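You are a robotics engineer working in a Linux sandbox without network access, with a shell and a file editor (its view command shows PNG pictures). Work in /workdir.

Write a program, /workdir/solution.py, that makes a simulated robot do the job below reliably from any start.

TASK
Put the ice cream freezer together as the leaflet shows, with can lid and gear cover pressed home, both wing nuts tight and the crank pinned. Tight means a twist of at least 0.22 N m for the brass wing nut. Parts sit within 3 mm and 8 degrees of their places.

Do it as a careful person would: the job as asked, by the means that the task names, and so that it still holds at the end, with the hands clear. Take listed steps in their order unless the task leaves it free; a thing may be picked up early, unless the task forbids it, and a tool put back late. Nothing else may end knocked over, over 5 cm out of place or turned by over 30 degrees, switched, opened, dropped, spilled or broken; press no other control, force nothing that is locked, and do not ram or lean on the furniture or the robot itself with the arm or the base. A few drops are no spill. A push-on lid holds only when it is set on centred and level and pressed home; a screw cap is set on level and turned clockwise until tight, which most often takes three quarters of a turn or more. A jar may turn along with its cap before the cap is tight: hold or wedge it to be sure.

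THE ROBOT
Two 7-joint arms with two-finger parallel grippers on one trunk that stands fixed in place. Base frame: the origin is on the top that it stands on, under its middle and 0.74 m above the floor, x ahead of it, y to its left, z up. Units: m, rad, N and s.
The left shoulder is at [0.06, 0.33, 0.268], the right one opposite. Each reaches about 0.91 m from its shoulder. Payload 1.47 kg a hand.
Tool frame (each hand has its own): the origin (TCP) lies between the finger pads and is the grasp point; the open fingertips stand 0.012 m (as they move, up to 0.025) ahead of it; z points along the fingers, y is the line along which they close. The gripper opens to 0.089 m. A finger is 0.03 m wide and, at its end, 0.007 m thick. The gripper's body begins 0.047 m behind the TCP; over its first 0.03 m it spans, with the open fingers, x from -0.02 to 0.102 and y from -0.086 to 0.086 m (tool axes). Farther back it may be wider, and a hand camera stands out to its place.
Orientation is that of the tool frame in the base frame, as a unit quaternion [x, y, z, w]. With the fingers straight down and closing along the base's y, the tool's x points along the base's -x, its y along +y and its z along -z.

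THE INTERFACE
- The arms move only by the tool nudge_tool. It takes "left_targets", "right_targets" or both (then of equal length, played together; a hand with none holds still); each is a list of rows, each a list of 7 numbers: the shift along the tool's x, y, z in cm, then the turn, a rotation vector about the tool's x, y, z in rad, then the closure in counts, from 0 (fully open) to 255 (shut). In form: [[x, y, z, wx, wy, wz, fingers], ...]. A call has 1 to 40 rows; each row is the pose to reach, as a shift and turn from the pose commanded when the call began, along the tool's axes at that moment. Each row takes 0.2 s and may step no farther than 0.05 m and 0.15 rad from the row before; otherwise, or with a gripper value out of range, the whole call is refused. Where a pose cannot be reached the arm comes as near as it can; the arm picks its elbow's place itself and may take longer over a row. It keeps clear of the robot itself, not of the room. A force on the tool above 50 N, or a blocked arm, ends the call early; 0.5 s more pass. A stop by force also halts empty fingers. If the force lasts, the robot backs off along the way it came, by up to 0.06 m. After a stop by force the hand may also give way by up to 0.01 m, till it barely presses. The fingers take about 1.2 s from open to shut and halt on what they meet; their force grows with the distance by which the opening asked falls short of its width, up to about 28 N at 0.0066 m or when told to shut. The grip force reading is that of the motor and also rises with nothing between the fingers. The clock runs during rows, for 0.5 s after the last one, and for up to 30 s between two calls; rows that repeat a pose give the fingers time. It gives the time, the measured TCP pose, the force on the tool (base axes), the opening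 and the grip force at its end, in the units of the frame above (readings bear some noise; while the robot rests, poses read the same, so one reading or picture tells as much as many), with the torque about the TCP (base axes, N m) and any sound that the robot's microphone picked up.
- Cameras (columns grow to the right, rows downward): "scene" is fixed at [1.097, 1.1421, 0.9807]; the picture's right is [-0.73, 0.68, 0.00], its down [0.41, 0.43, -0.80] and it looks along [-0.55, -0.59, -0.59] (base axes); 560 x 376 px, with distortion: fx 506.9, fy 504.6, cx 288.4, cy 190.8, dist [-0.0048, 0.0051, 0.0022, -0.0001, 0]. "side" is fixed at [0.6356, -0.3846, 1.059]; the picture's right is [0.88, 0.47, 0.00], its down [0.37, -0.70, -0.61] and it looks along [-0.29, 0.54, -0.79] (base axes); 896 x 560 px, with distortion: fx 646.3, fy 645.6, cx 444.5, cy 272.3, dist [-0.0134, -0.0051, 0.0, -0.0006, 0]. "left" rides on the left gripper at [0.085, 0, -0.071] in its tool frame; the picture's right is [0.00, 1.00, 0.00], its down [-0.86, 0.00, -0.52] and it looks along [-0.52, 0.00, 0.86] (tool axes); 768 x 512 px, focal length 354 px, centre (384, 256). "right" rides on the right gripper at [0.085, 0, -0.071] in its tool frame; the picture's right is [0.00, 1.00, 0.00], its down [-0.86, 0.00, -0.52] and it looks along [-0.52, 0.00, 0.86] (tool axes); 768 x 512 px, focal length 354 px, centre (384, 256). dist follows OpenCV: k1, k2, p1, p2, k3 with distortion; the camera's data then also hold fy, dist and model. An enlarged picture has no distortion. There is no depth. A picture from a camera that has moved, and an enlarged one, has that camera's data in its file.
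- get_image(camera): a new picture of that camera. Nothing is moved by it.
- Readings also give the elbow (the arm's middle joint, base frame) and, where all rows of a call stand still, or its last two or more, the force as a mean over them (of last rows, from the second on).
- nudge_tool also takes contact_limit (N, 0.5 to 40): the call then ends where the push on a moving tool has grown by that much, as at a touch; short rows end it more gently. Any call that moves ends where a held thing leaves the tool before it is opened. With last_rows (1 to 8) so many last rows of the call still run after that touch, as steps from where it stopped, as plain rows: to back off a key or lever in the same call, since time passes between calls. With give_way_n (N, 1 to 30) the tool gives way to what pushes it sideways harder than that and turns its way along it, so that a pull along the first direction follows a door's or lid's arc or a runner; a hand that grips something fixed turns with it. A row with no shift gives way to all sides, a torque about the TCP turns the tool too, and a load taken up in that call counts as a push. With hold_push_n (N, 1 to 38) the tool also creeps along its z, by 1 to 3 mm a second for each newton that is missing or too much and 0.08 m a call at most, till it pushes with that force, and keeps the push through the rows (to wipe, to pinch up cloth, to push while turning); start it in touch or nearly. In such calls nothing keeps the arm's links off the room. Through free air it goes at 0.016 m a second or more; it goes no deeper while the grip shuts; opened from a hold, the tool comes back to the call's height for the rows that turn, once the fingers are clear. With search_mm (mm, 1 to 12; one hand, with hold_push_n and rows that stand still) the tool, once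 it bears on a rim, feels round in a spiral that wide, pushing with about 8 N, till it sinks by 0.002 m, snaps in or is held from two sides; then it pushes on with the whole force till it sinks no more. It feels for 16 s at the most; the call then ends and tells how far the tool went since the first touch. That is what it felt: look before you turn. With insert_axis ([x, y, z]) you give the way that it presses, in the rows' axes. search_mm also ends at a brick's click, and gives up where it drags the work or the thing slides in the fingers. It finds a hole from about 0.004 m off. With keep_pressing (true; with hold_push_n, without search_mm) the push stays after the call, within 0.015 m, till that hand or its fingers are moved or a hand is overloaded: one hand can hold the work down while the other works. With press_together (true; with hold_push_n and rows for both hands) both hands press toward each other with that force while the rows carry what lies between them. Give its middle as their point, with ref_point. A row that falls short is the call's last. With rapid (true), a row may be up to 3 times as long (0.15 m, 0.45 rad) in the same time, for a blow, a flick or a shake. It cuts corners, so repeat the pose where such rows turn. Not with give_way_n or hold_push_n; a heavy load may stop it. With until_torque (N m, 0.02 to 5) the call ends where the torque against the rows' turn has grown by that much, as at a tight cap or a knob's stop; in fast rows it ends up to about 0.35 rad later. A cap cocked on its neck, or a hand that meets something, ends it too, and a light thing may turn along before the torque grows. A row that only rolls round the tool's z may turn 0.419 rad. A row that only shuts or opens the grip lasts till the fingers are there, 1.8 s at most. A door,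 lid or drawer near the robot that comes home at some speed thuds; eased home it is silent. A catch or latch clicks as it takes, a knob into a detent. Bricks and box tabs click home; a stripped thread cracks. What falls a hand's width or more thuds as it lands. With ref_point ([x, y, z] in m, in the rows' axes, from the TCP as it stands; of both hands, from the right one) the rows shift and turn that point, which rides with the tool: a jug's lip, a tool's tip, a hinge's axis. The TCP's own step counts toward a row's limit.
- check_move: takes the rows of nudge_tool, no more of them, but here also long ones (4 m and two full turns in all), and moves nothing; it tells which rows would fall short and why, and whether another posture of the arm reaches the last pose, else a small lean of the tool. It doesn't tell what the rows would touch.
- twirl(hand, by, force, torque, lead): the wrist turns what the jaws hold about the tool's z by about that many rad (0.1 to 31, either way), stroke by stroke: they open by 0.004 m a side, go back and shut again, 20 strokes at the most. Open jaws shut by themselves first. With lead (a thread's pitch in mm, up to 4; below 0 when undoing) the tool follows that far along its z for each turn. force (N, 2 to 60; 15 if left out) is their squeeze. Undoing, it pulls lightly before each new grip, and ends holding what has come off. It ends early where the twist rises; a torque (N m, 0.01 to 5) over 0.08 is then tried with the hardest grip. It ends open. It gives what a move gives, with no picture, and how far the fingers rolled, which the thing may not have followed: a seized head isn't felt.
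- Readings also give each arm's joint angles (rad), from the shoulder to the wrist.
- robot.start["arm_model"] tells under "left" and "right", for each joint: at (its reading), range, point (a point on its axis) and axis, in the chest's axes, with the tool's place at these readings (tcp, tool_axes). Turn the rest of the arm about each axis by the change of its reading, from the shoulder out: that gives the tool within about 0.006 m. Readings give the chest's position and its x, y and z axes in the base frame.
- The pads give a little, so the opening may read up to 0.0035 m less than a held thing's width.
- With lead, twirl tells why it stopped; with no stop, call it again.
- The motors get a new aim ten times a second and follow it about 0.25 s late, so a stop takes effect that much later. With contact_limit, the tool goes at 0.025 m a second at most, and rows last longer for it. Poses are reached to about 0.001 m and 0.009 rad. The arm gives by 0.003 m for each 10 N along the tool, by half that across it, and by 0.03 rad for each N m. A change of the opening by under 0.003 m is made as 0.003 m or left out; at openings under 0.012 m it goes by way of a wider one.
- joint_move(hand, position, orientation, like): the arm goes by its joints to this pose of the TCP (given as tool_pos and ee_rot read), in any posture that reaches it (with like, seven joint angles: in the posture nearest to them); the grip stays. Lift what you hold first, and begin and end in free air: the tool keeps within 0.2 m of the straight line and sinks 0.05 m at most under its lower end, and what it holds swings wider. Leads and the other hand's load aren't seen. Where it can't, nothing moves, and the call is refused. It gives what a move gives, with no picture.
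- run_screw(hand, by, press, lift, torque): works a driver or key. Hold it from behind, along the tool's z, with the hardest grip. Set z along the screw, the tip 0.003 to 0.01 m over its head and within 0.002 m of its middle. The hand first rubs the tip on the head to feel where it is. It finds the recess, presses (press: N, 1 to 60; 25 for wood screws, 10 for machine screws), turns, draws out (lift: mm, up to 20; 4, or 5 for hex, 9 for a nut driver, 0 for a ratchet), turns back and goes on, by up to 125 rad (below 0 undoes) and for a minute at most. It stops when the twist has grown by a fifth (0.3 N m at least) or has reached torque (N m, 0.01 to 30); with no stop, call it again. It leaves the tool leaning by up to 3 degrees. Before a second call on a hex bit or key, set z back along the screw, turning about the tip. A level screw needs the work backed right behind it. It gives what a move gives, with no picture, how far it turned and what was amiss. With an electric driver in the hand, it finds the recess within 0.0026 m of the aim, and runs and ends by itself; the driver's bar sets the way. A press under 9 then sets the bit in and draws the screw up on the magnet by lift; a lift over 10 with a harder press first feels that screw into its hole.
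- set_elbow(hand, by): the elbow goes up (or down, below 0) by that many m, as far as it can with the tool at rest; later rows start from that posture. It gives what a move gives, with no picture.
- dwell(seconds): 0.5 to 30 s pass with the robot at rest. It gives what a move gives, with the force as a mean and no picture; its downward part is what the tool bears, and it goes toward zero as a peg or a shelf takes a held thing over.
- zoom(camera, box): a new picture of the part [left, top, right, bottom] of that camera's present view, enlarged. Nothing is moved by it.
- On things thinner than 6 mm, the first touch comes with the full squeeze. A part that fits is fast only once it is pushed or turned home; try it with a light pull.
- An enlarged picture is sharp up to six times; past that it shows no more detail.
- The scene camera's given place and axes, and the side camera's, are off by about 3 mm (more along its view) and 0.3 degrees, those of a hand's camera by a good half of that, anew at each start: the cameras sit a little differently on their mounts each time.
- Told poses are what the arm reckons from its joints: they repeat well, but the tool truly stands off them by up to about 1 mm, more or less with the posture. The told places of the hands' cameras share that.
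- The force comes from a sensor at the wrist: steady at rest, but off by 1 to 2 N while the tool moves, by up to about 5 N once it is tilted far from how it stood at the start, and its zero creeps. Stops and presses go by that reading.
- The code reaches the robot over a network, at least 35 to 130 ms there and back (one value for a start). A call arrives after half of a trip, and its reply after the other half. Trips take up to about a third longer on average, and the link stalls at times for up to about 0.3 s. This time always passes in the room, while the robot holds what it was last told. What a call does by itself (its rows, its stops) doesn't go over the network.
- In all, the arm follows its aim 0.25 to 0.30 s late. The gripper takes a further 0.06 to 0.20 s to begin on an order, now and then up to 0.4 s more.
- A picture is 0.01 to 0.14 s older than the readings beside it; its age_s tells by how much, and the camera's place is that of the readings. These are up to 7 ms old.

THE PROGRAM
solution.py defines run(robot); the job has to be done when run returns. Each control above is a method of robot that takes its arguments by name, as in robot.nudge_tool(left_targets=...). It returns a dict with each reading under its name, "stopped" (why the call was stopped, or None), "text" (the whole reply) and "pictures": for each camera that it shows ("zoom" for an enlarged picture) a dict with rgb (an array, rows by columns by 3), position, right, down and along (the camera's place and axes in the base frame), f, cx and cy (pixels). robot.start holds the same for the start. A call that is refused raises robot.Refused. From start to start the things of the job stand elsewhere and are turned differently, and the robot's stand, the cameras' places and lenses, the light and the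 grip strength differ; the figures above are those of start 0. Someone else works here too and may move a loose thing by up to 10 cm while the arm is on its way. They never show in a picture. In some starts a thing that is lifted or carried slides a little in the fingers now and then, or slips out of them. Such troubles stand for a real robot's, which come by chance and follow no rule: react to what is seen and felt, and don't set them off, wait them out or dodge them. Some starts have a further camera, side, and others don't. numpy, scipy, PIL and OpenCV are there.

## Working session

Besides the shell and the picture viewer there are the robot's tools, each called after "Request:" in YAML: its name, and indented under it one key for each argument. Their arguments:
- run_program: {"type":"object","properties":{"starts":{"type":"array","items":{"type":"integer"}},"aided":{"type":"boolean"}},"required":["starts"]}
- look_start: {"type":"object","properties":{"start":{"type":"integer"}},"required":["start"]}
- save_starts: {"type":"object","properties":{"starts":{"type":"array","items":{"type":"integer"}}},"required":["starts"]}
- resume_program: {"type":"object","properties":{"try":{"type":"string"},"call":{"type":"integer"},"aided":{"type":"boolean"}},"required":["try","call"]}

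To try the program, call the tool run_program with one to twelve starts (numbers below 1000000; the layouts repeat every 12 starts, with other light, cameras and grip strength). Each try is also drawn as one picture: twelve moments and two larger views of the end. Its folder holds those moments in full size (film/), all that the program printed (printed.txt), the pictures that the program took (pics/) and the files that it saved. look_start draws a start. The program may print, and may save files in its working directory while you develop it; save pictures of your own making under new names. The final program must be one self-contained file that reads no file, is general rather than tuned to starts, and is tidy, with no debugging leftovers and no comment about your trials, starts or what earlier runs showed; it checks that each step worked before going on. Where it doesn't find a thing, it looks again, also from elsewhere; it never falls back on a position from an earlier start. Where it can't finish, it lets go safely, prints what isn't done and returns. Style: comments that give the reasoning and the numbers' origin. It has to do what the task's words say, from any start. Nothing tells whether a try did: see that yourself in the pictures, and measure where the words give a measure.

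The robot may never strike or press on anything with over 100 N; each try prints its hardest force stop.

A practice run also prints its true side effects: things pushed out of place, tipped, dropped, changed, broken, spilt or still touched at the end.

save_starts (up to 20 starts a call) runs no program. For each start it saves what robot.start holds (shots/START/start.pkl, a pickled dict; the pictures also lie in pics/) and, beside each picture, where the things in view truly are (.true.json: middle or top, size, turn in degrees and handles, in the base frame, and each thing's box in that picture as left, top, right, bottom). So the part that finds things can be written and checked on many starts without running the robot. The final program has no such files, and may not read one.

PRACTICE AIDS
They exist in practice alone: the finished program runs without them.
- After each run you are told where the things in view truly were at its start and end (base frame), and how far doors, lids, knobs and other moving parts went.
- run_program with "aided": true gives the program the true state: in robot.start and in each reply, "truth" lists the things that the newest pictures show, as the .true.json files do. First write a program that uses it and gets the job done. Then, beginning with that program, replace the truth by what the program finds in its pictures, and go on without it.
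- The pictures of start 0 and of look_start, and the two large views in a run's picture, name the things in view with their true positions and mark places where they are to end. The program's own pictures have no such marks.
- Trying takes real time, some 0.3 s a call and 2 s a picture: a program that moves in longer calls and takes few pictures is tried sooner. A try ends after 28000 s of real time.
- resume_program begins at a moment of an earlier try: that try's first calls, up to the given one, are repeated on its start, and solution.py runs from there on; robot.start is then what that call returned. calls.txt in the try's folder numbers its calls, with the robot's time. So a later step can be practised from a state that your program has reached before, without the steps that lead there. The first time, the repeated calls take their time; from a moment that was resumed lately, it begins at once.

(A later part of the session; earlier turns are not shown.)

View /tmp/a.png

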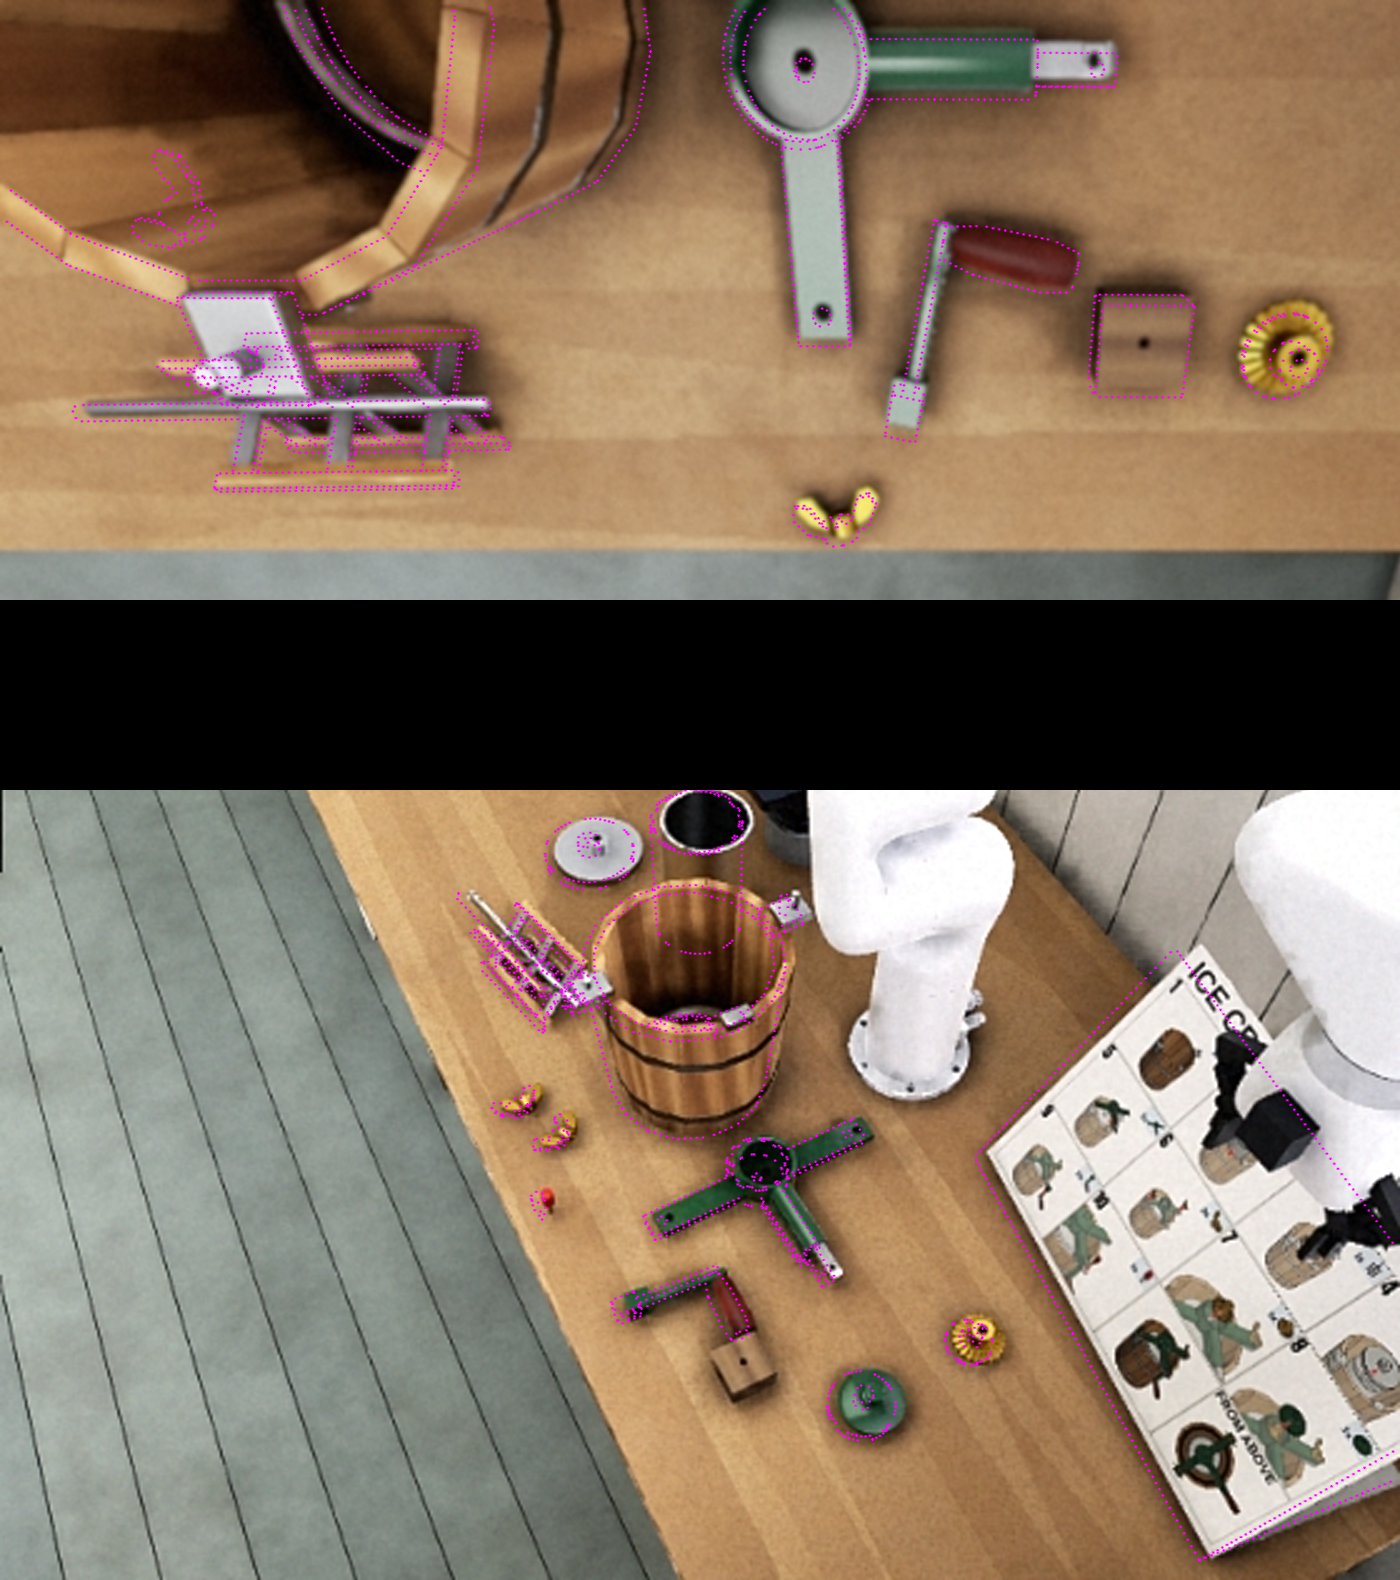

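```bash
cd /workdir; ls; ls src dev runs; wc -l src/* dev/*.py; cat src/a_geom.py
```

```text
dev
pics
runs
shots
solution.py
src
start0
dev:
ba.py
kin.py
mont.py
ov.py
shapes0.py
viz.py
x0.py

runs:
002_start6
003_start9
005_start0
006_start0
007_start0

src:
a_geom.py
c_vision.py
d_arm.py
e_hand.py
  177 src/a_geom.py
  180 src/c_vision.py
  281 src/d_arm.py
  149 src/e_hand.py
   70 dev/ba.py
   37 dev/kin.py
    9 dev/mont.py
   29 dev/ov.py
   67 dev/shapes0.py
   23 dev/viz.py
   77 dev/x0.py
 1099 total
import math

import cv2
import numpy as np
from scipy.spatial import cKDTree
from scipy.spatial.transform import Rotation

MM = 1e-3
DEG = math.pi / 180
EX, EY, EZ = np.eye(3)


class Trouble(Exception):
    """A step did not come out as it should."""


# ---------------------------------------------------------------------------
# Poses: 4 x 4 matrices, in m and rad
# ---------------------------------------------------------------------------

def move(x=0.0, y=0.0, z=0.0):
    T = np.eye(4)
    T[:3, 3] = x, y, z
    return T


def turn(vector):
    T = np.eye(4)
    T[:3, :3] = Rotation.from_rotvec(vector).as_matrix()
    return T


def inv(T):
    out = np.eye(4)
    out[:3, :3] = T[:3, :3].T
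    out[:3, 3] = -T[:3, :3].T @ T[:3, 3]
    return out


def apply(T, points):
    return np.asarray(points) @ T[:3, :3].T + T[:3, 3]


def rotvec(T):
    return Rotation.from_matrix(T[:3, :3]).as_rotvec()


def norm(v):
    return np.linalg.norm(v, axis=-1)


def unit(v):
    return v / (norm(v)[..., None] + 1e-12)


def heading(v):
    return math.atan2(v[1], v[0])


def wrap(angle, period=2 * math.pi):
    return (angle + period / 2) % period - period / 2


def between(A, B, share):
    """The pose that share of the straight way from A to B."""
    T = A @ turn(rotvec(inv(A) @ B) * share)
    T[:3, 3] = A[:3, 3] + share * (B[:3, 3] - A[:3, 3])
    return T


def displaced(T, step, pivot):
    """T shifted by step[:3] and turned by step[3:] about the point pivot."""
    return move(*(pivot + step[:3])) @ turn(step[3:]) @ move(*-pivot) @ T


# ---------------------------------------------------------------------------
# Shapes: triangle meshes, built from outlines in mm
# ---------------------------------------------------------------------------

def skin(rings):
    """Triangles that join each closed ring of corners to the next."""
    a, d = rings[:-1], rings[1:]
    b, c = np.roll(a, -1, 1), np.roll(d, -1, 1)
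    faces = np.concatenate([np.stack([a, b, c], 2), np.stack([a, c, d], 2)]).reshape(-1, 3, 3)
    area = np.cross(faces[:, 1] - faces[:, 0], faces[:, 2] - faces[:, 0])
    outward = np.einsum('ij,ij', area, faces[:, 0]) > 0
    return faces[norm(area) > 1e-9][:, ::1 if outward else -1] * MM


def lathe(profile, sides=40):
    """A closed (radius, z) outline swept round z."""
    r, z = np.array(list(profile) + [profile[0]], float).T
    a = (np.arange(sides) + .5) * 2 * math.pi / sides
    return skin(np.stack([np.outer(r, np.cos(a)), np.outer(r, np.sin(a)), np.outer(z, a * 0 + 1)], 2))


def rod(radius, z0, z1, sides=24):
    return lathe([(0, z0), (radius, z0), (radius, z1), (0, z1)], sides)


def prism(outline, z0, z1):
    """A convex (x, y) outline drawn out along z."""
    rim = np.array(outline, float)
    hub = rim * 0 + rim.mean(0)
    return skin(np.array([np.c_[xy, np.full(len(xy), z)] for xy, z in ((hub, z0), (rim, z0), (rim, z1), (hub, z1))]))


def box(x0, x1, y0, y1, z0, z1):
    return prism([(x0, y0), (x1, y0), (x1, y1), (x0, y1)], z0, z1)


def put(faces, x=0, y=0, z=0, about=EZ, by=0):
    """The faces turned by so many degrees, then shifted by so many mm."""
    return apply(move(x * MM, y * MM, z * MM) @ turn(about * by * DEG), faces)


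def scatter(faces, spacing):
    """Points all over the faces, about spacing apart, and the face of each."""
    points, owners = [], []
    for k, face in enumerate(faces):
        # Rows fan out from the corner opposite the shortest side.
        first = np.argmin(norm(np.roll(face, -1, 0) - np.roll(face, -2, 0)))
        a, b, c = np.roll(face, -first, 0)
        u = np.linspace(0, 1, int(max(norm(b - a), norm(c - a)) / spacing * 1.5) + 2)[:, None, None]
        v = np.linspace(0, 1, int(norm(c - b) / spacing * 1.5) + 2)[None, :, None]
        points.append((a + u * (b - a + v * (c - b))).reshape(-1, 3))
        owners.append(np.full(len(points[-1]), k))
    points, owners = np.concatenate(points), np.concatenate(owners)
    keep = np.unique(np.floor(points / spacing + .37).astype(int), axis=0, return_index=True)[1]
    return points[keep], owners[keep]


class Shape:
    """A rigid thing made of (colour, faces) pieces, with the edges a camera may see."""

    def __init__(self, *pieces, spacing=3 * MM):
        self.faces = np.concatenate([faces for _, faces in pieces])
        self.colours = np.concatenate([[colour] * len(faces) for colour, faces in pieces])
        self.normals = unit(np.cross(self.faces[:, 1] - self.faces[:, 0], self.faces[:, 2] - self.faces[:, 0]))
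        corners = self.faces.reshape(-1, 3)
        self.middle = (corners.min(0) + corners.max(0)) / 2
        self.radius = norm(corners - self.middle).max()
        self.spacing, self._cloud = spacing, None
        edges, first = [], 0
        for _, faces in pieces:
            sides = {}
            for k, face in enumerate(np.round(faces * 1e7).astype(int).tolist(), first):
                for i in range(3):
                    sides.setdefault(tuple(sorted((tuple(face[i]), tuple(face[i - 1])))), []).append((k, i))
            edges += [(*pair[0], pair[1][0]) for pair in sides.values() if len(pair) == 2]
            first += len(faces)
        k, i, other = np.array(edges).T
        bend = np.einsum('ij,ij->i', self.normals[k], self.normals[other])
        k, i, other, bend = (x[bend < .9999] for x in (k, i, other, bend))
        self.ends = np.stack([self.faces[k, i], self.faces[k, i - 1]], 1)
        self.sides = np.stack([self.normals[k], self.normals[other]], 1)
        self.sharp = bend < math.cos(32 * DEG)

    def cloud(self):
        """Points on the surface and the face of each."""
        if self._cloud is None:
            self._cloud = scatter(self.faces, self.spacing)
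        return self._cloud


def hidden(points, eye, faces):
    """Which points lie behind a face, seen from eye (all in one frame)."""
    a, b, c = (faces[:, i] - eye for i in range(3))
    volume = np.einsum('ij,ij->i', a, np.cross(b, c))
    front = volume < -1e-15
    rays = (points - eye).astype(np.float32)
    # Each ray as a mix of the three rays to a face's corners: all shares are
    # positive where it passes through the face, and their sum tells the depth.
    shares = [rays @ (np.cross(p[front], q[front]) / volume[front, None]).T.astype(np.float32)
              for p, q in ((b, c), (c, a), (a, b))]
    inside = (shares[0] > -1e-5) & (shares[1] > -1e-5) & (shares[2] > -1e-5)
    return (inside & (sum(shares) > 1 + .4 * MM / norm(rays)[:, None])).any(1)
```

```bash
cd /workdir; cat src/c_vision.py src/d_arm.py
```

```text
# ---------------------------------------------------------------------------
# Vision: the edges of a shape are laid onto the edges in a picture
# ---------------------------------------------------------------------------

class View:
    """A picture with its camera's pose (x right, y down, z along)."""

    def __init__(self, picture, pose=None):
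        if pose is None:
            pose = move(*picture['position'])
            axes = np.array([picture['right'], picture['down'], picture['along']]).T
            pose[:3, :3] = Rotation.from_matrix(axes).as_matrix()
        self.place(pose)
        self.f = picture['f']
        self.centre = np.array([picture['cx'], picture['cy']]) - .5
        self.rgb = np.asarray(picture['rgb'])[..., :3]
        self.size = np.array(self.rgb.shape[1::-1])
        # The root evens out the contrast of dark and bright paint.
        self.tone = np.sqrt(self.rgb.astype(np.float32) + 8) * 16
        self.blockers = []
        self._slopes = {}

    def place(self, pose):
        self.pose, self.eye = pose, pose[:3, 3]

    def depth(self, points):
        return (points - self.eye) @ self.pose[:3, 2]

    def project(self, points):
        p = (points - self.eye) @ self.pose[:3, :3]
        return self.centre + self.f * p[..., :2] / np.maximum(p[..., 2:], 1e-3)

    def ray(self, pixels):
        p = (np.asarray(pixels, float) - self.centre) / self.f
        return np.concatenate([p, np.ones_like(p[..., :1])], -1) @ self.pose[:3, :3].T

    def inside(self, pixels, rim=2):
        return ((pixels >= rim) & (pixels <= self.size - 1 - rim)).all(-1)

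    def sees(self, points, others=()):
        """Which points are in the picture and not behind a blocker or one of others."""
        seen = self.inside(self.project(points)) & (self.depth(points) > .02)
        for shape, T in [*others, *self.blockers]:
            if seen.any():
                back = inv(T)
                seen[seen] = ~hidden(apply(back, points[seen]), apply(back, self.eye), shape.faces)
        return seen

    def slopes(self, blur):
        """The colour slopes along u and v after a blur of so many pixels, scaled to the height of a step."""
        blur = round(1.4 ** round(math.log(max(blur, 1), 1.4)), 2)
        if blur not in self._slopes:
            soft = cv2.GaussianBlur(self.tone, (0, 0), blur)
            gain = math.hypot(blur, .8) * 2.5 / 8
            self._slopes[blur] = [cv2.Sobel(soft, -1, *order, scale=gain) for order in ((1, 0), (0, 1))]
        return self._slopes[blur]

    def contrast(self, pixels, normals, blur):
        """The colour step across normals at pixels, less half of that along them."""
        u, v = (np.ascontiguousarray(pixels[..., i], np.float32) for i in (0, 1))
        du, dv = (cv2.remap(s, u, v, cv2.INTER_LINEAR) for s in self.slopes(blur))
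        nu, nv = normals[..., :1].astype(np.float32), normals[..., 1:].astype(np.float32)
        return np.maximum(norm(du * nu + dv * nv) - .5 * norm(du * nv - dv * nu), 0)


def outline(shape, T, view, count):
    """About count points on the shape's visible edges and the edges' directions, in its own frame."""
    eye = apply(inv(T), view.eye)
    facing = np.einsum('ijk,ik->ij', shape.sides, eye - shape.ends[:, 0]) > 0
    ends = shape.ends[(facing[:, 0] != facing[:, 1]) | (facing.any(1) & shape.sharp)]
    ends = ends[(view.depth(apply(T, ends)) > .02).all(1)]
    if not len(ends):
        return np.zeros((0, 3)), np.zeros((0, 3))
    pixels = view.project(apply(T, ends))
    run = np.r_[0, np.cumsum(norm(pixels[:, 1] - pixels[:, 0]) + 1e-6)]
    at = np.arange(1, run[-1], max(2.5, run[-1] / (8 * count)))
    k = np.searchsorted(run, at) - 1
    along = ends[k, 1] - ends[k, 0]
    points = ends[k, 0] + along * ((at - run[k]) / (run[k + 1] - run[k]))[:, None]
    k = np.flatnonzero(view.inside(view.project(apply(T, points))))
    k = k[::max(1, len(k) // (2 * count))]
    k = k[view.sees(apply(T, points[k]), [(shape, T)])]
    return points[k], unit(along[k])


class Edges:
    """A shape's edge points as one view shows them at the pose T."""

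    def __init__(self, view, T, points, along, pivot):
        self.view = view
        self.points = apply(T, points)
        self.pixels = view.project(self.points)
        tangent = unit(view.project(apply(T, points + along * 1e-4)) - self.pixels)
        self.normals = tangent[:, ::-1] * (1, -1)
        self.scale = view.f / view.depth(self.points)
        # Pixels across the edge for each m of shift and each rad of turn about pivot.
        lean = -np.einsum('ij,ij->i', self.normals, self.pixels - view.centre) / view.f
        way = np.c_[self.normals, lean] @ view.pose[:3, :3].T * self.scale[:, None]
        self.jacobian = np.c_[way, np.cross(self.points - pivot, way)]

    def score(self, steps, pivot, blur):
        """For each trial step, the sum over the points of how clear an edge lies under them (0 to 1)."""
        k = slice(None, None, max(1, len(self.points) // 150))
        turns = Rotation.from_rotvec(steps[:, 3:]).as_matrix()
        points = (self.points[k] - pivot) @ turns.transpose(0, 2, 1) + (pivot + steps[:, None, :3])
        step = self.view.contrast(self.view.project(points), self.normals[k], blur)
        return (step / (step + 25)).mean(1) * len(self.points)

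    def nearest(self, reach, blur):
        """For each point, the offset in pixels of the best edge within reach, and its contrast."""
        offsets = np.linspace(-1, 1, 25) * reach
        step = self.view.contrast(self.pixels[:, None] + offsets[:, None] * self.normals[:, None],
                                  self.normals[:, None], blur)
        left, mid, right = step[:, :-2], step[:, 1:-1], step[:, 2:]
        merit = ((mid > left) & (mid >= right)) * mid / (mid + 25) * (1 - .7 * (offsets[1:-1] / reach) ** 2)
        i, k = np.arange(len(step)), merit.argmax(1)
        left, mid, right = left[i, k], mid[i, k], right[i, k]
        fine = np.clip(.5 * (right - left) / np.maximum(2 * mid - left - right, 1e-6), -.5, .5)
        return offsets[k + 1] + fine * reach / 12, mid * (merit[i, k] > 0)


def fit(shape, guess, views, spread, axes=np.eye(3), pivot=None, count=250):
    """Refine a shape's pose; returns it and the share of its edge points that lie on edges.

    spread tells how far off the guess may be: three shifts along axes and three turns
    about them at pivot (a point of the shape). Trial poses are drawn in ever narrower
    clouds to get near, then robust least squares settle on the nearest edges.
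    """
    rng = np.random.default_rng(0)
    pivot = apply(guess, shape.middle if pivot is None else pivot)
    basis = np.kron(np.eye(2), axes) * np.asarray(spread)
    state = np.zeros(6)

    def pose():
        return displaced(guess, basis @ state, pivot)

    def trace():
        found = [(view, outline(shape, pose(), view, count)) for view in views]
        return [(view, line) for view, line in found if len(line[0]) > 8]

    def edges(lines):
        return [Edges(view, pose(), *line, pivot + (basis @ state)[:3]) for view, line in lines]

    lines = trace()
    if not lines:
        return guess, 0.0
    cloud = np.eye(6)
    for _ in range(7):
        now = edges(lines)
        widths = [np.median(norm(e.jacobian @ basis @ cloud)) for e in now]
        if max(widths) < 1.5:
            break
        trials = rng.normal(size=(900, 6)) @ cloud.T * rng.choice([.5, 1, 1.5], (900, 1))
        trials[0] = 0
        score = sum(e.score(trials @ basis.T, pivot + (basis @ state)[:3], min(width / 4, 8))
                    for e, width in zip(now, widths)) / sum(len(e.points) for e in now)
        best = trials[np.argsort(.001 * norm(state + trials) ** 2 - score)[:30]]
        state = state + best[:8].mean(0)
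        cloud = np.linalg.cholesky(.7 * np.cov(best.T) + .12 * cloud @ cloud.T + 1e-12 * np.eye(6))
    for reach in (8, 6, 4, 3, 2.5, 2.5):
        if reach in (8, 3):
            lines = trace()
            if not lines:
                return guess, 0.0
        now = edges(lines)
        # Reach is meant for an enlarged picture, at some 10 pixels a mm.
        reaches = [reach * np.clip(np.median(e.scale) * MM / 10, .45, 1) for e in now]
        found = [e.nearest(r, max(1, r / 4)) for e, r in zip(now, reaches)]
        offset, contrast = (np.concatenate(x) for x in zip(*found))
        width = np.concatenate([np.full(len(e.points), r / 3) for e, r in zip(now, reaches)])
        A = np.concatenate([e.jacobian for e in now]) @ basis
        step = np.zeros(6)
        for _ in range(5):
            # Neighbouring points err together, so ten of them count as one.
            weight = contrast / (contrast + 25) / (1 + ((offset - A @ step) / width) ** 2) ** 2 / width ** 2 / 10
            step = np.linalg.solve((A.T * weight) @ A + np.eye(6), (A.T * weight) @ offset - state)
        state = state + step
    return pose(), float(np.mean((contrast > 10) & (np.abs(offset - A @ step) < 2.2 * width)))


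# ---------------------------------------------------------------------------
# The robot's own body
# ---------------------------------------------------------------------------

OPEN = 0.0888                       # the fingers' widest opening
# The hand camera's pose in the tool frame, as the robot's description gives it.
MOUNT = move(.085, 0, -.071) @ turn(-EY * 31.13 * DEG) @ turn(EZ * 90 * DEG)

# The links as chains of balls, sized from pictures of the arm: link, first and
# last middle, radius (mm) and count. They hold for the right arm with all joints
# at zero, from the middle of its foot; the left arm is its mirror image.
LINKS = [(0, (0, 0, 25), (0, 0, 25), 68, 1), (0, (0, 0, 70), (0, 0, 220), 49, 6),
         (1, (0, 0, 267), (0, 30, 267), 52, 2),
         (2, (0, 75, 264), (0, 75, 360), 49, 4), (2, (0, 97, 262), (0, 97, 360), 47, 4),
         (2, (0, 45, 380), (0, 0, 385), 50, 2), (2, (0, 0, 430), (0, 0, 430), 46, 1),
         (3, (0, 0, 470), (25, 30, 550), 47, 3), (3, (52, 30, 560), (52, 30, 560), 47, 1),
         (4, (52, -60, 560), (-25, -50, 600), 47, 3), (4, (-25, -40, 630), (-25, 0, 740), 47, 3),
         (5, (-25, 0, 770), (-25, 35, 903), 44, 4),
         (6, (-25, -15, 903), (-101, 0, 898), 46, 3), (6, (-101, 0, 940), (-70, 0, 935), 42, 2)]

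# The trunk: a mast that leans back from a plate on a round foot (x, y, z, radius).
TRUNK = np.array([(0, 0, 15, 52), *((x, 0, 80, 42) for x in (-90, -45, 0, 45)),
                  *((-25 - .233 * h, 0, 100 + h, 28) for h in range(30, 900, 35))]) * MM


def fingertip(width):
    """How far the fingertips stand ahead of the TCP: they swing on links 0.055 m long."""
    return math.sqrt(.055 ** 2 - (width / 2 - .0089) ** 2) - .030


def hand_balls(width):
    """The hand as balls (x, y, z, radius) in the tool frame."""
    half, tip = width / 2 / MM, fingertip(width) / MM
    side = [(x, half + 3.5, tip - z, 3.5) for x in (-12.5, -4, 4, 12.5) for z in (3.5, 11, 19, 27, 35)]
    side += [(0, half + 6, tip - z, 7.5) for z in (19, 29, 39)]
    side += [(0, half + 11, tip - 48, 10), (0, half + 22, tip - 59, 11), (0, 44 + .76 * half, -44 - .55 * half, 10)]
    side += [(x, y, -55, 10) for x in (-15, 15) for y in (14, 43)]
    side += [(0, 28, -74, 28), (0, 22, -105, 33), (0, 16, -135, 39), (-52, 13, -88, 8), (-52, 13, -110, 8)]
    middle = [(94, 0, -80, 21), (70, 0, -98, 11), (50, 0, -112, 11), (0, 0, -170, 42)]
    return np.array(side + [(x, -y, z, r) for x, y, z, r in side] + middle) * MM


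def hand_shape(width):
    """What of the hand may hide things from its camera, a little oversized."""
    half, tip = width / 2 / MM, fingertip(width) / MM
    side = [box(-16, 16, half - .5, half + 8.5, tip - 42, tip), box(-10, 10, half, half + 14, tip - 45, tip - 11),
            put(prism([(half, tip - 36), (half + 17, tip - 38), (58 + .76 * half, -40 - .55 * half), (8, -60)],
                      -16, 16)[..., [2, 0, 1]])]
    return Shape(*(('hand', put(faces, by=a)) for faces in side for a in (0, 180)),
                 ('hand', box(-27, 27, -55, 55, -100, -44)))


class FingerLines:
    """The four straight pieces of each open finger's outline, for checking the camera's mount."""

    def __init__(self):
        lines = np.array([((-14.05, 44.4, -26), (-14.05, 44.4, 6)), ((-12, 44.4, 10.05), (12, 44.4, 10.05)),
                          ((15, 47, 10.3), (15, 50.5, 10.3)), ((15, 52.15, -6), (15, 52.15, 8))]) * MM
        self.ends = np.concatenate([lines, lines * (1, -1, 1)])
        self.sides = np.tile([EX, -EX], (len(self.ends), 1, 1))
        self.sharp = np.ones(len(self.ends), bool)
        self.faces = np.zeros((0, 3, 3))
        self.middle = MOUNT[:3, 3]


class Chain:
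    """One arm's kinematics, for many postures at once."""

    def __init__(self, start, side):
        model = start['arm_model'][side]
        chest = move(*start['chest position'])
        chest[:3, :3] = np.array(start['chest axes']).T
        points, axes = apply(chest, model['point']), unit(np.array(model['axis']) @ chest[:3, :3].T)
        tool = move(*apply(chest, model['tcp']))
        tool[:3, :3] = Rotation.from_matrix(chest[:3, :3] @ np.array(model['tool_axes']).T).as_matrix()
        for i, angle in enumerate(model['at']):         # turn every joint back to zero
            back = displaced(np.eye(4), np.r_[0, 0, 0, -angle * axes[i]], points[i])
            points[i + 1:], axes[i + 1:] = apply(back, points[i + 1:]), axes[i + 1:] @ back[:3, :3].T
            tool = back @ tool
        self.points, self.axes, self.tool = points, axes, tool
        self.low, self.high = np.array(model['range']).T
        self.cross = np.cross(np.eye(3), axes[:, None])
        self.mirror = np.sign(axes[0, 2])
        self.foot = points[0] * (1, 1, 0)
        balls = [(k, np.add(a, share * np.subtract(b, a)) * (1, self.mirror, 1) * MM + self.foot, r * MM)
                 for k, a, b, r, n in LINKS for share in np.linspace(0, 1, n)]
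        self.link, self.middles, self.radii = (np.array(x) for x in zip(*balls))

    def frames(self, Q):
        """How each of the eight links is moved from the zero posture."""
        step = np.tile(np.eye(4), (len(Q), 7, 1, 1))
        step[..., :3, :3] += (np.sin(Q)[..., None, None] * self.cross
                              + (1 - np.cos(Q))[..., None, None] * (self.cross @ self.cross))
        step[..., :3, 3] = self.points - (step[..., :3, :3] @ self.points[..., None])[..., 0]
        out = np.tile(np.eye(4), (len(Q), 8, 1, 1))
        for i in range(7):
            out[:, i + 1] = out[:, i] @ step[:, i]
        return out

    def pose(self, q):
        return self.frames(q[None])[0, 7] @ self.tool

    def balls(self, Q):
        """The middles of the links' balls, and the tool's poses."""
        F = self.frames(Q)
        middles = np.einsum('nkij,kj->nki', F[:, self.link, :3, :3], self.middles) + F[:, self.link, :3, 3]
        return middles, F[:, 7] @ self.tool

    def solve(self, T, Q, rounds):
        """Postures near Q that reach T, by the least joint motion as the robot does it, and which ones do."""
        for k in range(rounds + 1):
            F = self.frames(Q)
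            tool = F[:, 7] @ self.tool
            spin = Rotation.from_matrix(T[:3, :3] @ tool[:, :3, :3].transpose(0, 2, 1)).as_rotvec()
            miss = np.c_[T[:3, 3] - tool[:, :3, 3], .2 * spin]
            size = norm(miss)
            if k == rounds or size.max() < 5e-5:
                return Q, size < 3e-4
            axes = np.einsum('nkij,kj->nki', F[:, :7, :3, :3], self.axes)
            points = np.einsum('nkij,kj->nki', F[:, :7, :3, :3], self.points) + F[:, :7, :3, 3]
            J = np.concatenate([np.cross(axes, tool[:, None, :3, 3] - points), .2 * axes], 2)
            damping = (1e-5 + .002 * size + .05 * size ** 2)[:, None, None] * np.eye(6)
            step = (J @ np.linalg.solve(J.transpose(0, 2, 1) @ J + damping, miss[..., None]))[..., 0]
            step *= np.minimum(1, .5 / (np.abs(step).max(1, keepdims=True) + 1e-9))
            Q = np.clip(Q + step, self.low + .06, self.high - .06)

    def seeds(self, T):
        """Elbow-up postures that point roughly at T, with the shoulder and wrist turned in several ways."""
        toward = self.mirror * heading(T[:3, 3] - .2 * T[:3, 2] - self.foot)
        Q = np.array([(toward + swing, -.25, -.8 * swing, 1.8, roll, bend, 0)
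                      for swing in (-1.5, -1.1, -.7, -.35, 0, .35, .7, 1.1, 1.5)
                      for roll, bend in ((0, 1.5), (1.3, 1.3), (-1.3, 1.3), (0, 0))])
        Q = np.clip(Q, self.low + .1, self.high - .1)
        have = (self.frames(Q)[:, 7] @ self.tool)[:, :3, :3].transpose(0, 2, 1) @ T[:3, :3]
        roll = np.arctan2(have[:, 1, 0] - have[:, 0, 1], have[:, 0, 0] + have[:, 1, 1])
        Q[:, 6] = roll * np.sign(self.axes[6] @ self.tool[:3, 2])
        other = Q[np.abs(Q[:, 6]) > 2.2]
        other[:, 6] -= 2 * math.pi * np.sign(other[:, 6])
        return np.clip(np.concatenate([Q, other]), self.low + .1, self.high - .1)


class Room:
    """What one arm has to keep clear of, with its hand at a given opening and load."""

    def __init__(self, arm, things, width, load=None):
        self.chain = arm.chain
        clouds = [apply(T, shape.cloud()[0]) for shape, T in things]
        self.tree = cKDTree(np.concatenate(clouds + [[(0, 0, -9.)]]))
        self.wall = arm.wall
        self.hand = hand_balls(width)
        self.fingers = len(self.hand)
        if load is not None:
            points = apply(load[1], load[0].cloud()[0])
            points = points[np.unique(np.round(points / .012).astype(int), axis=0, return_index=True)[1]]
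            self.hand = np.r_[self.hand, np.c_[points, np.zeros(len(points))]]
        other = arm.other
        middles, tool = other.chain.balls(other.joints[None])
        far = hand_balls(OPEN)
        far = far[far[:, 3] > .007]
        self.bodies = np.r_[TRUNK, np.c_[middles[0], other.chain.radii],
                            np.c_[apply(tool[0], far[:, :3]), far[:, 3] + .015]]

    def _near(self, middles, radii):
        return self.tree.query(middles, distance_upper_bound=radii.max() + .04)[0] - radii

    def hand_gap(self, tools, loaded=True):
        """The least distance from the hand and its load to the things and the table."""
        balls = self.hand if loaded else self.hand[:self.fingers]
        middles = balls[:, :3] @ tools[:, :3, :3].transpose(0, 2, 1) + tools[:, None, :3, 3]
        gaps = np.minimum(self._near(middles, balls[:, 3]), middles[..., 2] - balls[:, 3])
        return np.minimum(gaps.min(1), .04)

    def arm_gap(self, Q):
        """The least spare distance of the links from everything, and of the hand from the robot."""
        chain = self.chain
        middles, tools = chain.balls(Q)
        link, radii = chain.link, chain.radii
        hand = self.hand[:, :3] @ tools[:, :3, :3].transpose(0, 2, 1) + tools[:, None, :3, 3]

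        def apart(a, ra, b, rb):
            square = (a ** 2).sum(-1)[..., None] + (b ** 2).sum(-1)[..., None, :] - 2 * a @ np.swapaxes(b, -1, -2)
            return (np.sqrt(np.maximum(square, 0)) - ra[:, None] - rb).min((1, 2))

        moving, outer, inner = link >= 2, link >= 5, link <= 2
        # The shoulder link's shape is known best, so it needs the least allowance.
        allowance = np.where(link[moving] == 2, .004, .012)
        gaps = [(self._near(middles[:, moving], radii[moving]) - allowance).min(1),
                (middles[:, outer, 2] - radii[outer]).min(1) - .02,
                apart(middles[:, moving], radii[moving], self.bodies[:, :3], self.bodies[:, 3]) - .025,
                apart(hand, self.hand[:, 3], self.bodies[:, :3], self.bodies[:, 3]) - .015,
                apart(middles[:, outer], radii[outer], middles[:, inner], radii[inner]) - .015,
                apart(hand, self.hand[:, 3], middles[:, link <= 4], radii[link <= 4]) - .012]
        # The railing behind the table is 0.39 m high, and its posts are higher.
        beyond = np.concatenate([middles[:, link >= 3], hand], 1)
        size = np.r_[radii[link >= 3], self.hand[:, 3]]
        for normal, offset in self.wall:
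            gaps.append((beyond @ normal - offset - size + np.clip(beyond[..., 2] - size - .41, 0, .06)).min(1))
        return np.minimum(np.min(gaps, 0), .04)

    def postures(self, poses, now, start=None):
        """The best posture from which the tool can go straight through poses: (cost, first, last) or None."""
        chain = self.chain
        Q = np.r_[chain.seeds(poses[0]), now[None]] if start is None else start[None]
        Q, good = chain.solve(poses[0], Q, 35)
        Q = Q[good]
        Q = Q[np.unique(np.round(Q / .12).astype(int), axis=0, return_index=True)[1]]
        first, cost = Q, np.zeros(len(Q))
        way = poses[:1]
        for A, B in zip(poses, poses[1:]):
            steps = int(max(norm(B[:3, 3] - A[:3, 3]) / .04, norm(rotvec(inv(A) @ B)) / .3)) + 1
            way = way + [between(A, B, (k + 1) / steps) for k in range(steps)]
        for T in way:
            if not len(Q):
                return None
            before = Q
            Q, good = chain.solve(T, Q, 6)
            gap = self.arm_gap(Q)
            spare = np.minimum(Q - chain.low, chain.high - Q).min(1)
            good &= (gap > 0) & (spare > .09) & (Q[:, 3] > .3) & (np.abs(Q - before).max(1) < .6)
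            # Dear are a tight fit, a joint near its end, a stretched elbow and an elbow far to the side.
            here = (3 * np.clip(1 - gap / .03, 0, 1) ** 2 + 4 * np.clip(1 - spare / .45, 0, 1) ** 2
                    + 4 * np.clip(.8 - Q[:, 3], 0, 1) + 2 * np.abs(np.sin(Q[:, 1]) * Q[:, 2]) + .15 * np.abs(Q[:, 4]))
            Q, first, cost = Q[good], first[good], np.maximum(cost, here)[good]
        if not len(Q):
            return None
        # With the upper arm upright the robot cannot tell the first joint's share from the third's.
        cost = cost + .25 * np.abs(first - now).max(1) + .15 * np.abs(first - now).sum(1) + (np.abs(first[:, 1]) < .05)
        k = cost.argmin()
        return cost[k], first[k], Q[k]

    def route(self, a, b):
        """Postures from a to b with free straight ways between them (two growing trees), or None."""
        chain, rng = self.chain, np.random.default_rng(0)
        ends = np.array([a, b])
        arm_ends, hand_ends = self.arm_gap(ends), self.hand_gap(chain.balls(ends)[1])

        def free(p, q):
            """The share of the way from p to q that is free."""
            share = np.linspace(0, 1, int(np.abs(q - p) @ (.7, .7, .5, .5, .3, .3, .2) / .02) + 2)
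            Q = p + share[:, None] * (q - p)
            # Close to its ends a way need not be freer than they are.
            off = norm(Q[:, None] - ends)
            bad = ((self.arm_gap(Q) < np.minimum(.004, (arm_ends - .001 + .02 * off).min(1)))
                   | (self.hand_gap(chain.balls(Q)[1]) < np.minimum(.025, (hand_ends - .002 + .04 * off).min(1))))
            return share[max(bad.argmax() - 2, 0)] if bad.any() else 1

        if free(a, b) == 1:
            return [a, b]
        trees = [[[a]], [[b]]]
        for tree in trees:                  # going straight up first is most often the way out
            for _ in range(4):
                last = tree[-1][-1]
                Q, good = chain.solve(move(z=.06) @ chain.pose(last), last[None], 10)
                if good[0] and free(last, Q[0]) == 1:
                    tree.append(tree[-1] + [Q[0]])

        def grow(tree, goal):
            branch = min(tree, key=lambda way: norm(way[-1] - goal))
            share = free(branch[-1], goal)
            if share > 0:
                tree.append(branch + [branch[-1] + share * (goal - branch[-1])])
            return share

        pairs = sorted(((p, q) for p in trees[0] for q in trees[1]), key=lambda pair: len(pair[0]) + len(pair[1]))
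        way = next((p + q[::-1] for p, q in pairs if free(p[-1], q[-1]) == 1), None)
        for k in range(0 if way else 500):
            goal = trees[0][rng.integers(len(trees[0]))][-1], trees[1][rng.integers(len(trees[1]))][-1]
            goal = goal[0] + rng.random(7) * (goal[1] - goal[0]) + rng.normal(size=7) * (.15 + k / 800)
            goal = np.clip(goal, chain.low + .1, chain.high - .1)
            if grow(trees[k % 2], goal) > 0 and grow(trees[1 - k % 2], trees[k % 2][-1][-1]) == 1:
                way = trees[0][-1] + trees[1][-1][-2::-1]
                break
        if way is None:
            return None
        short = [0]
        while short[-1] < len(way) - 1:
            short.append(next(k for k in range(len(way) - 1, short[-1], -1)
                              if k == short[-1] + 1 or free(way[short[-1]], way[k]) == 1))
        return [way[k] for k in short]
```

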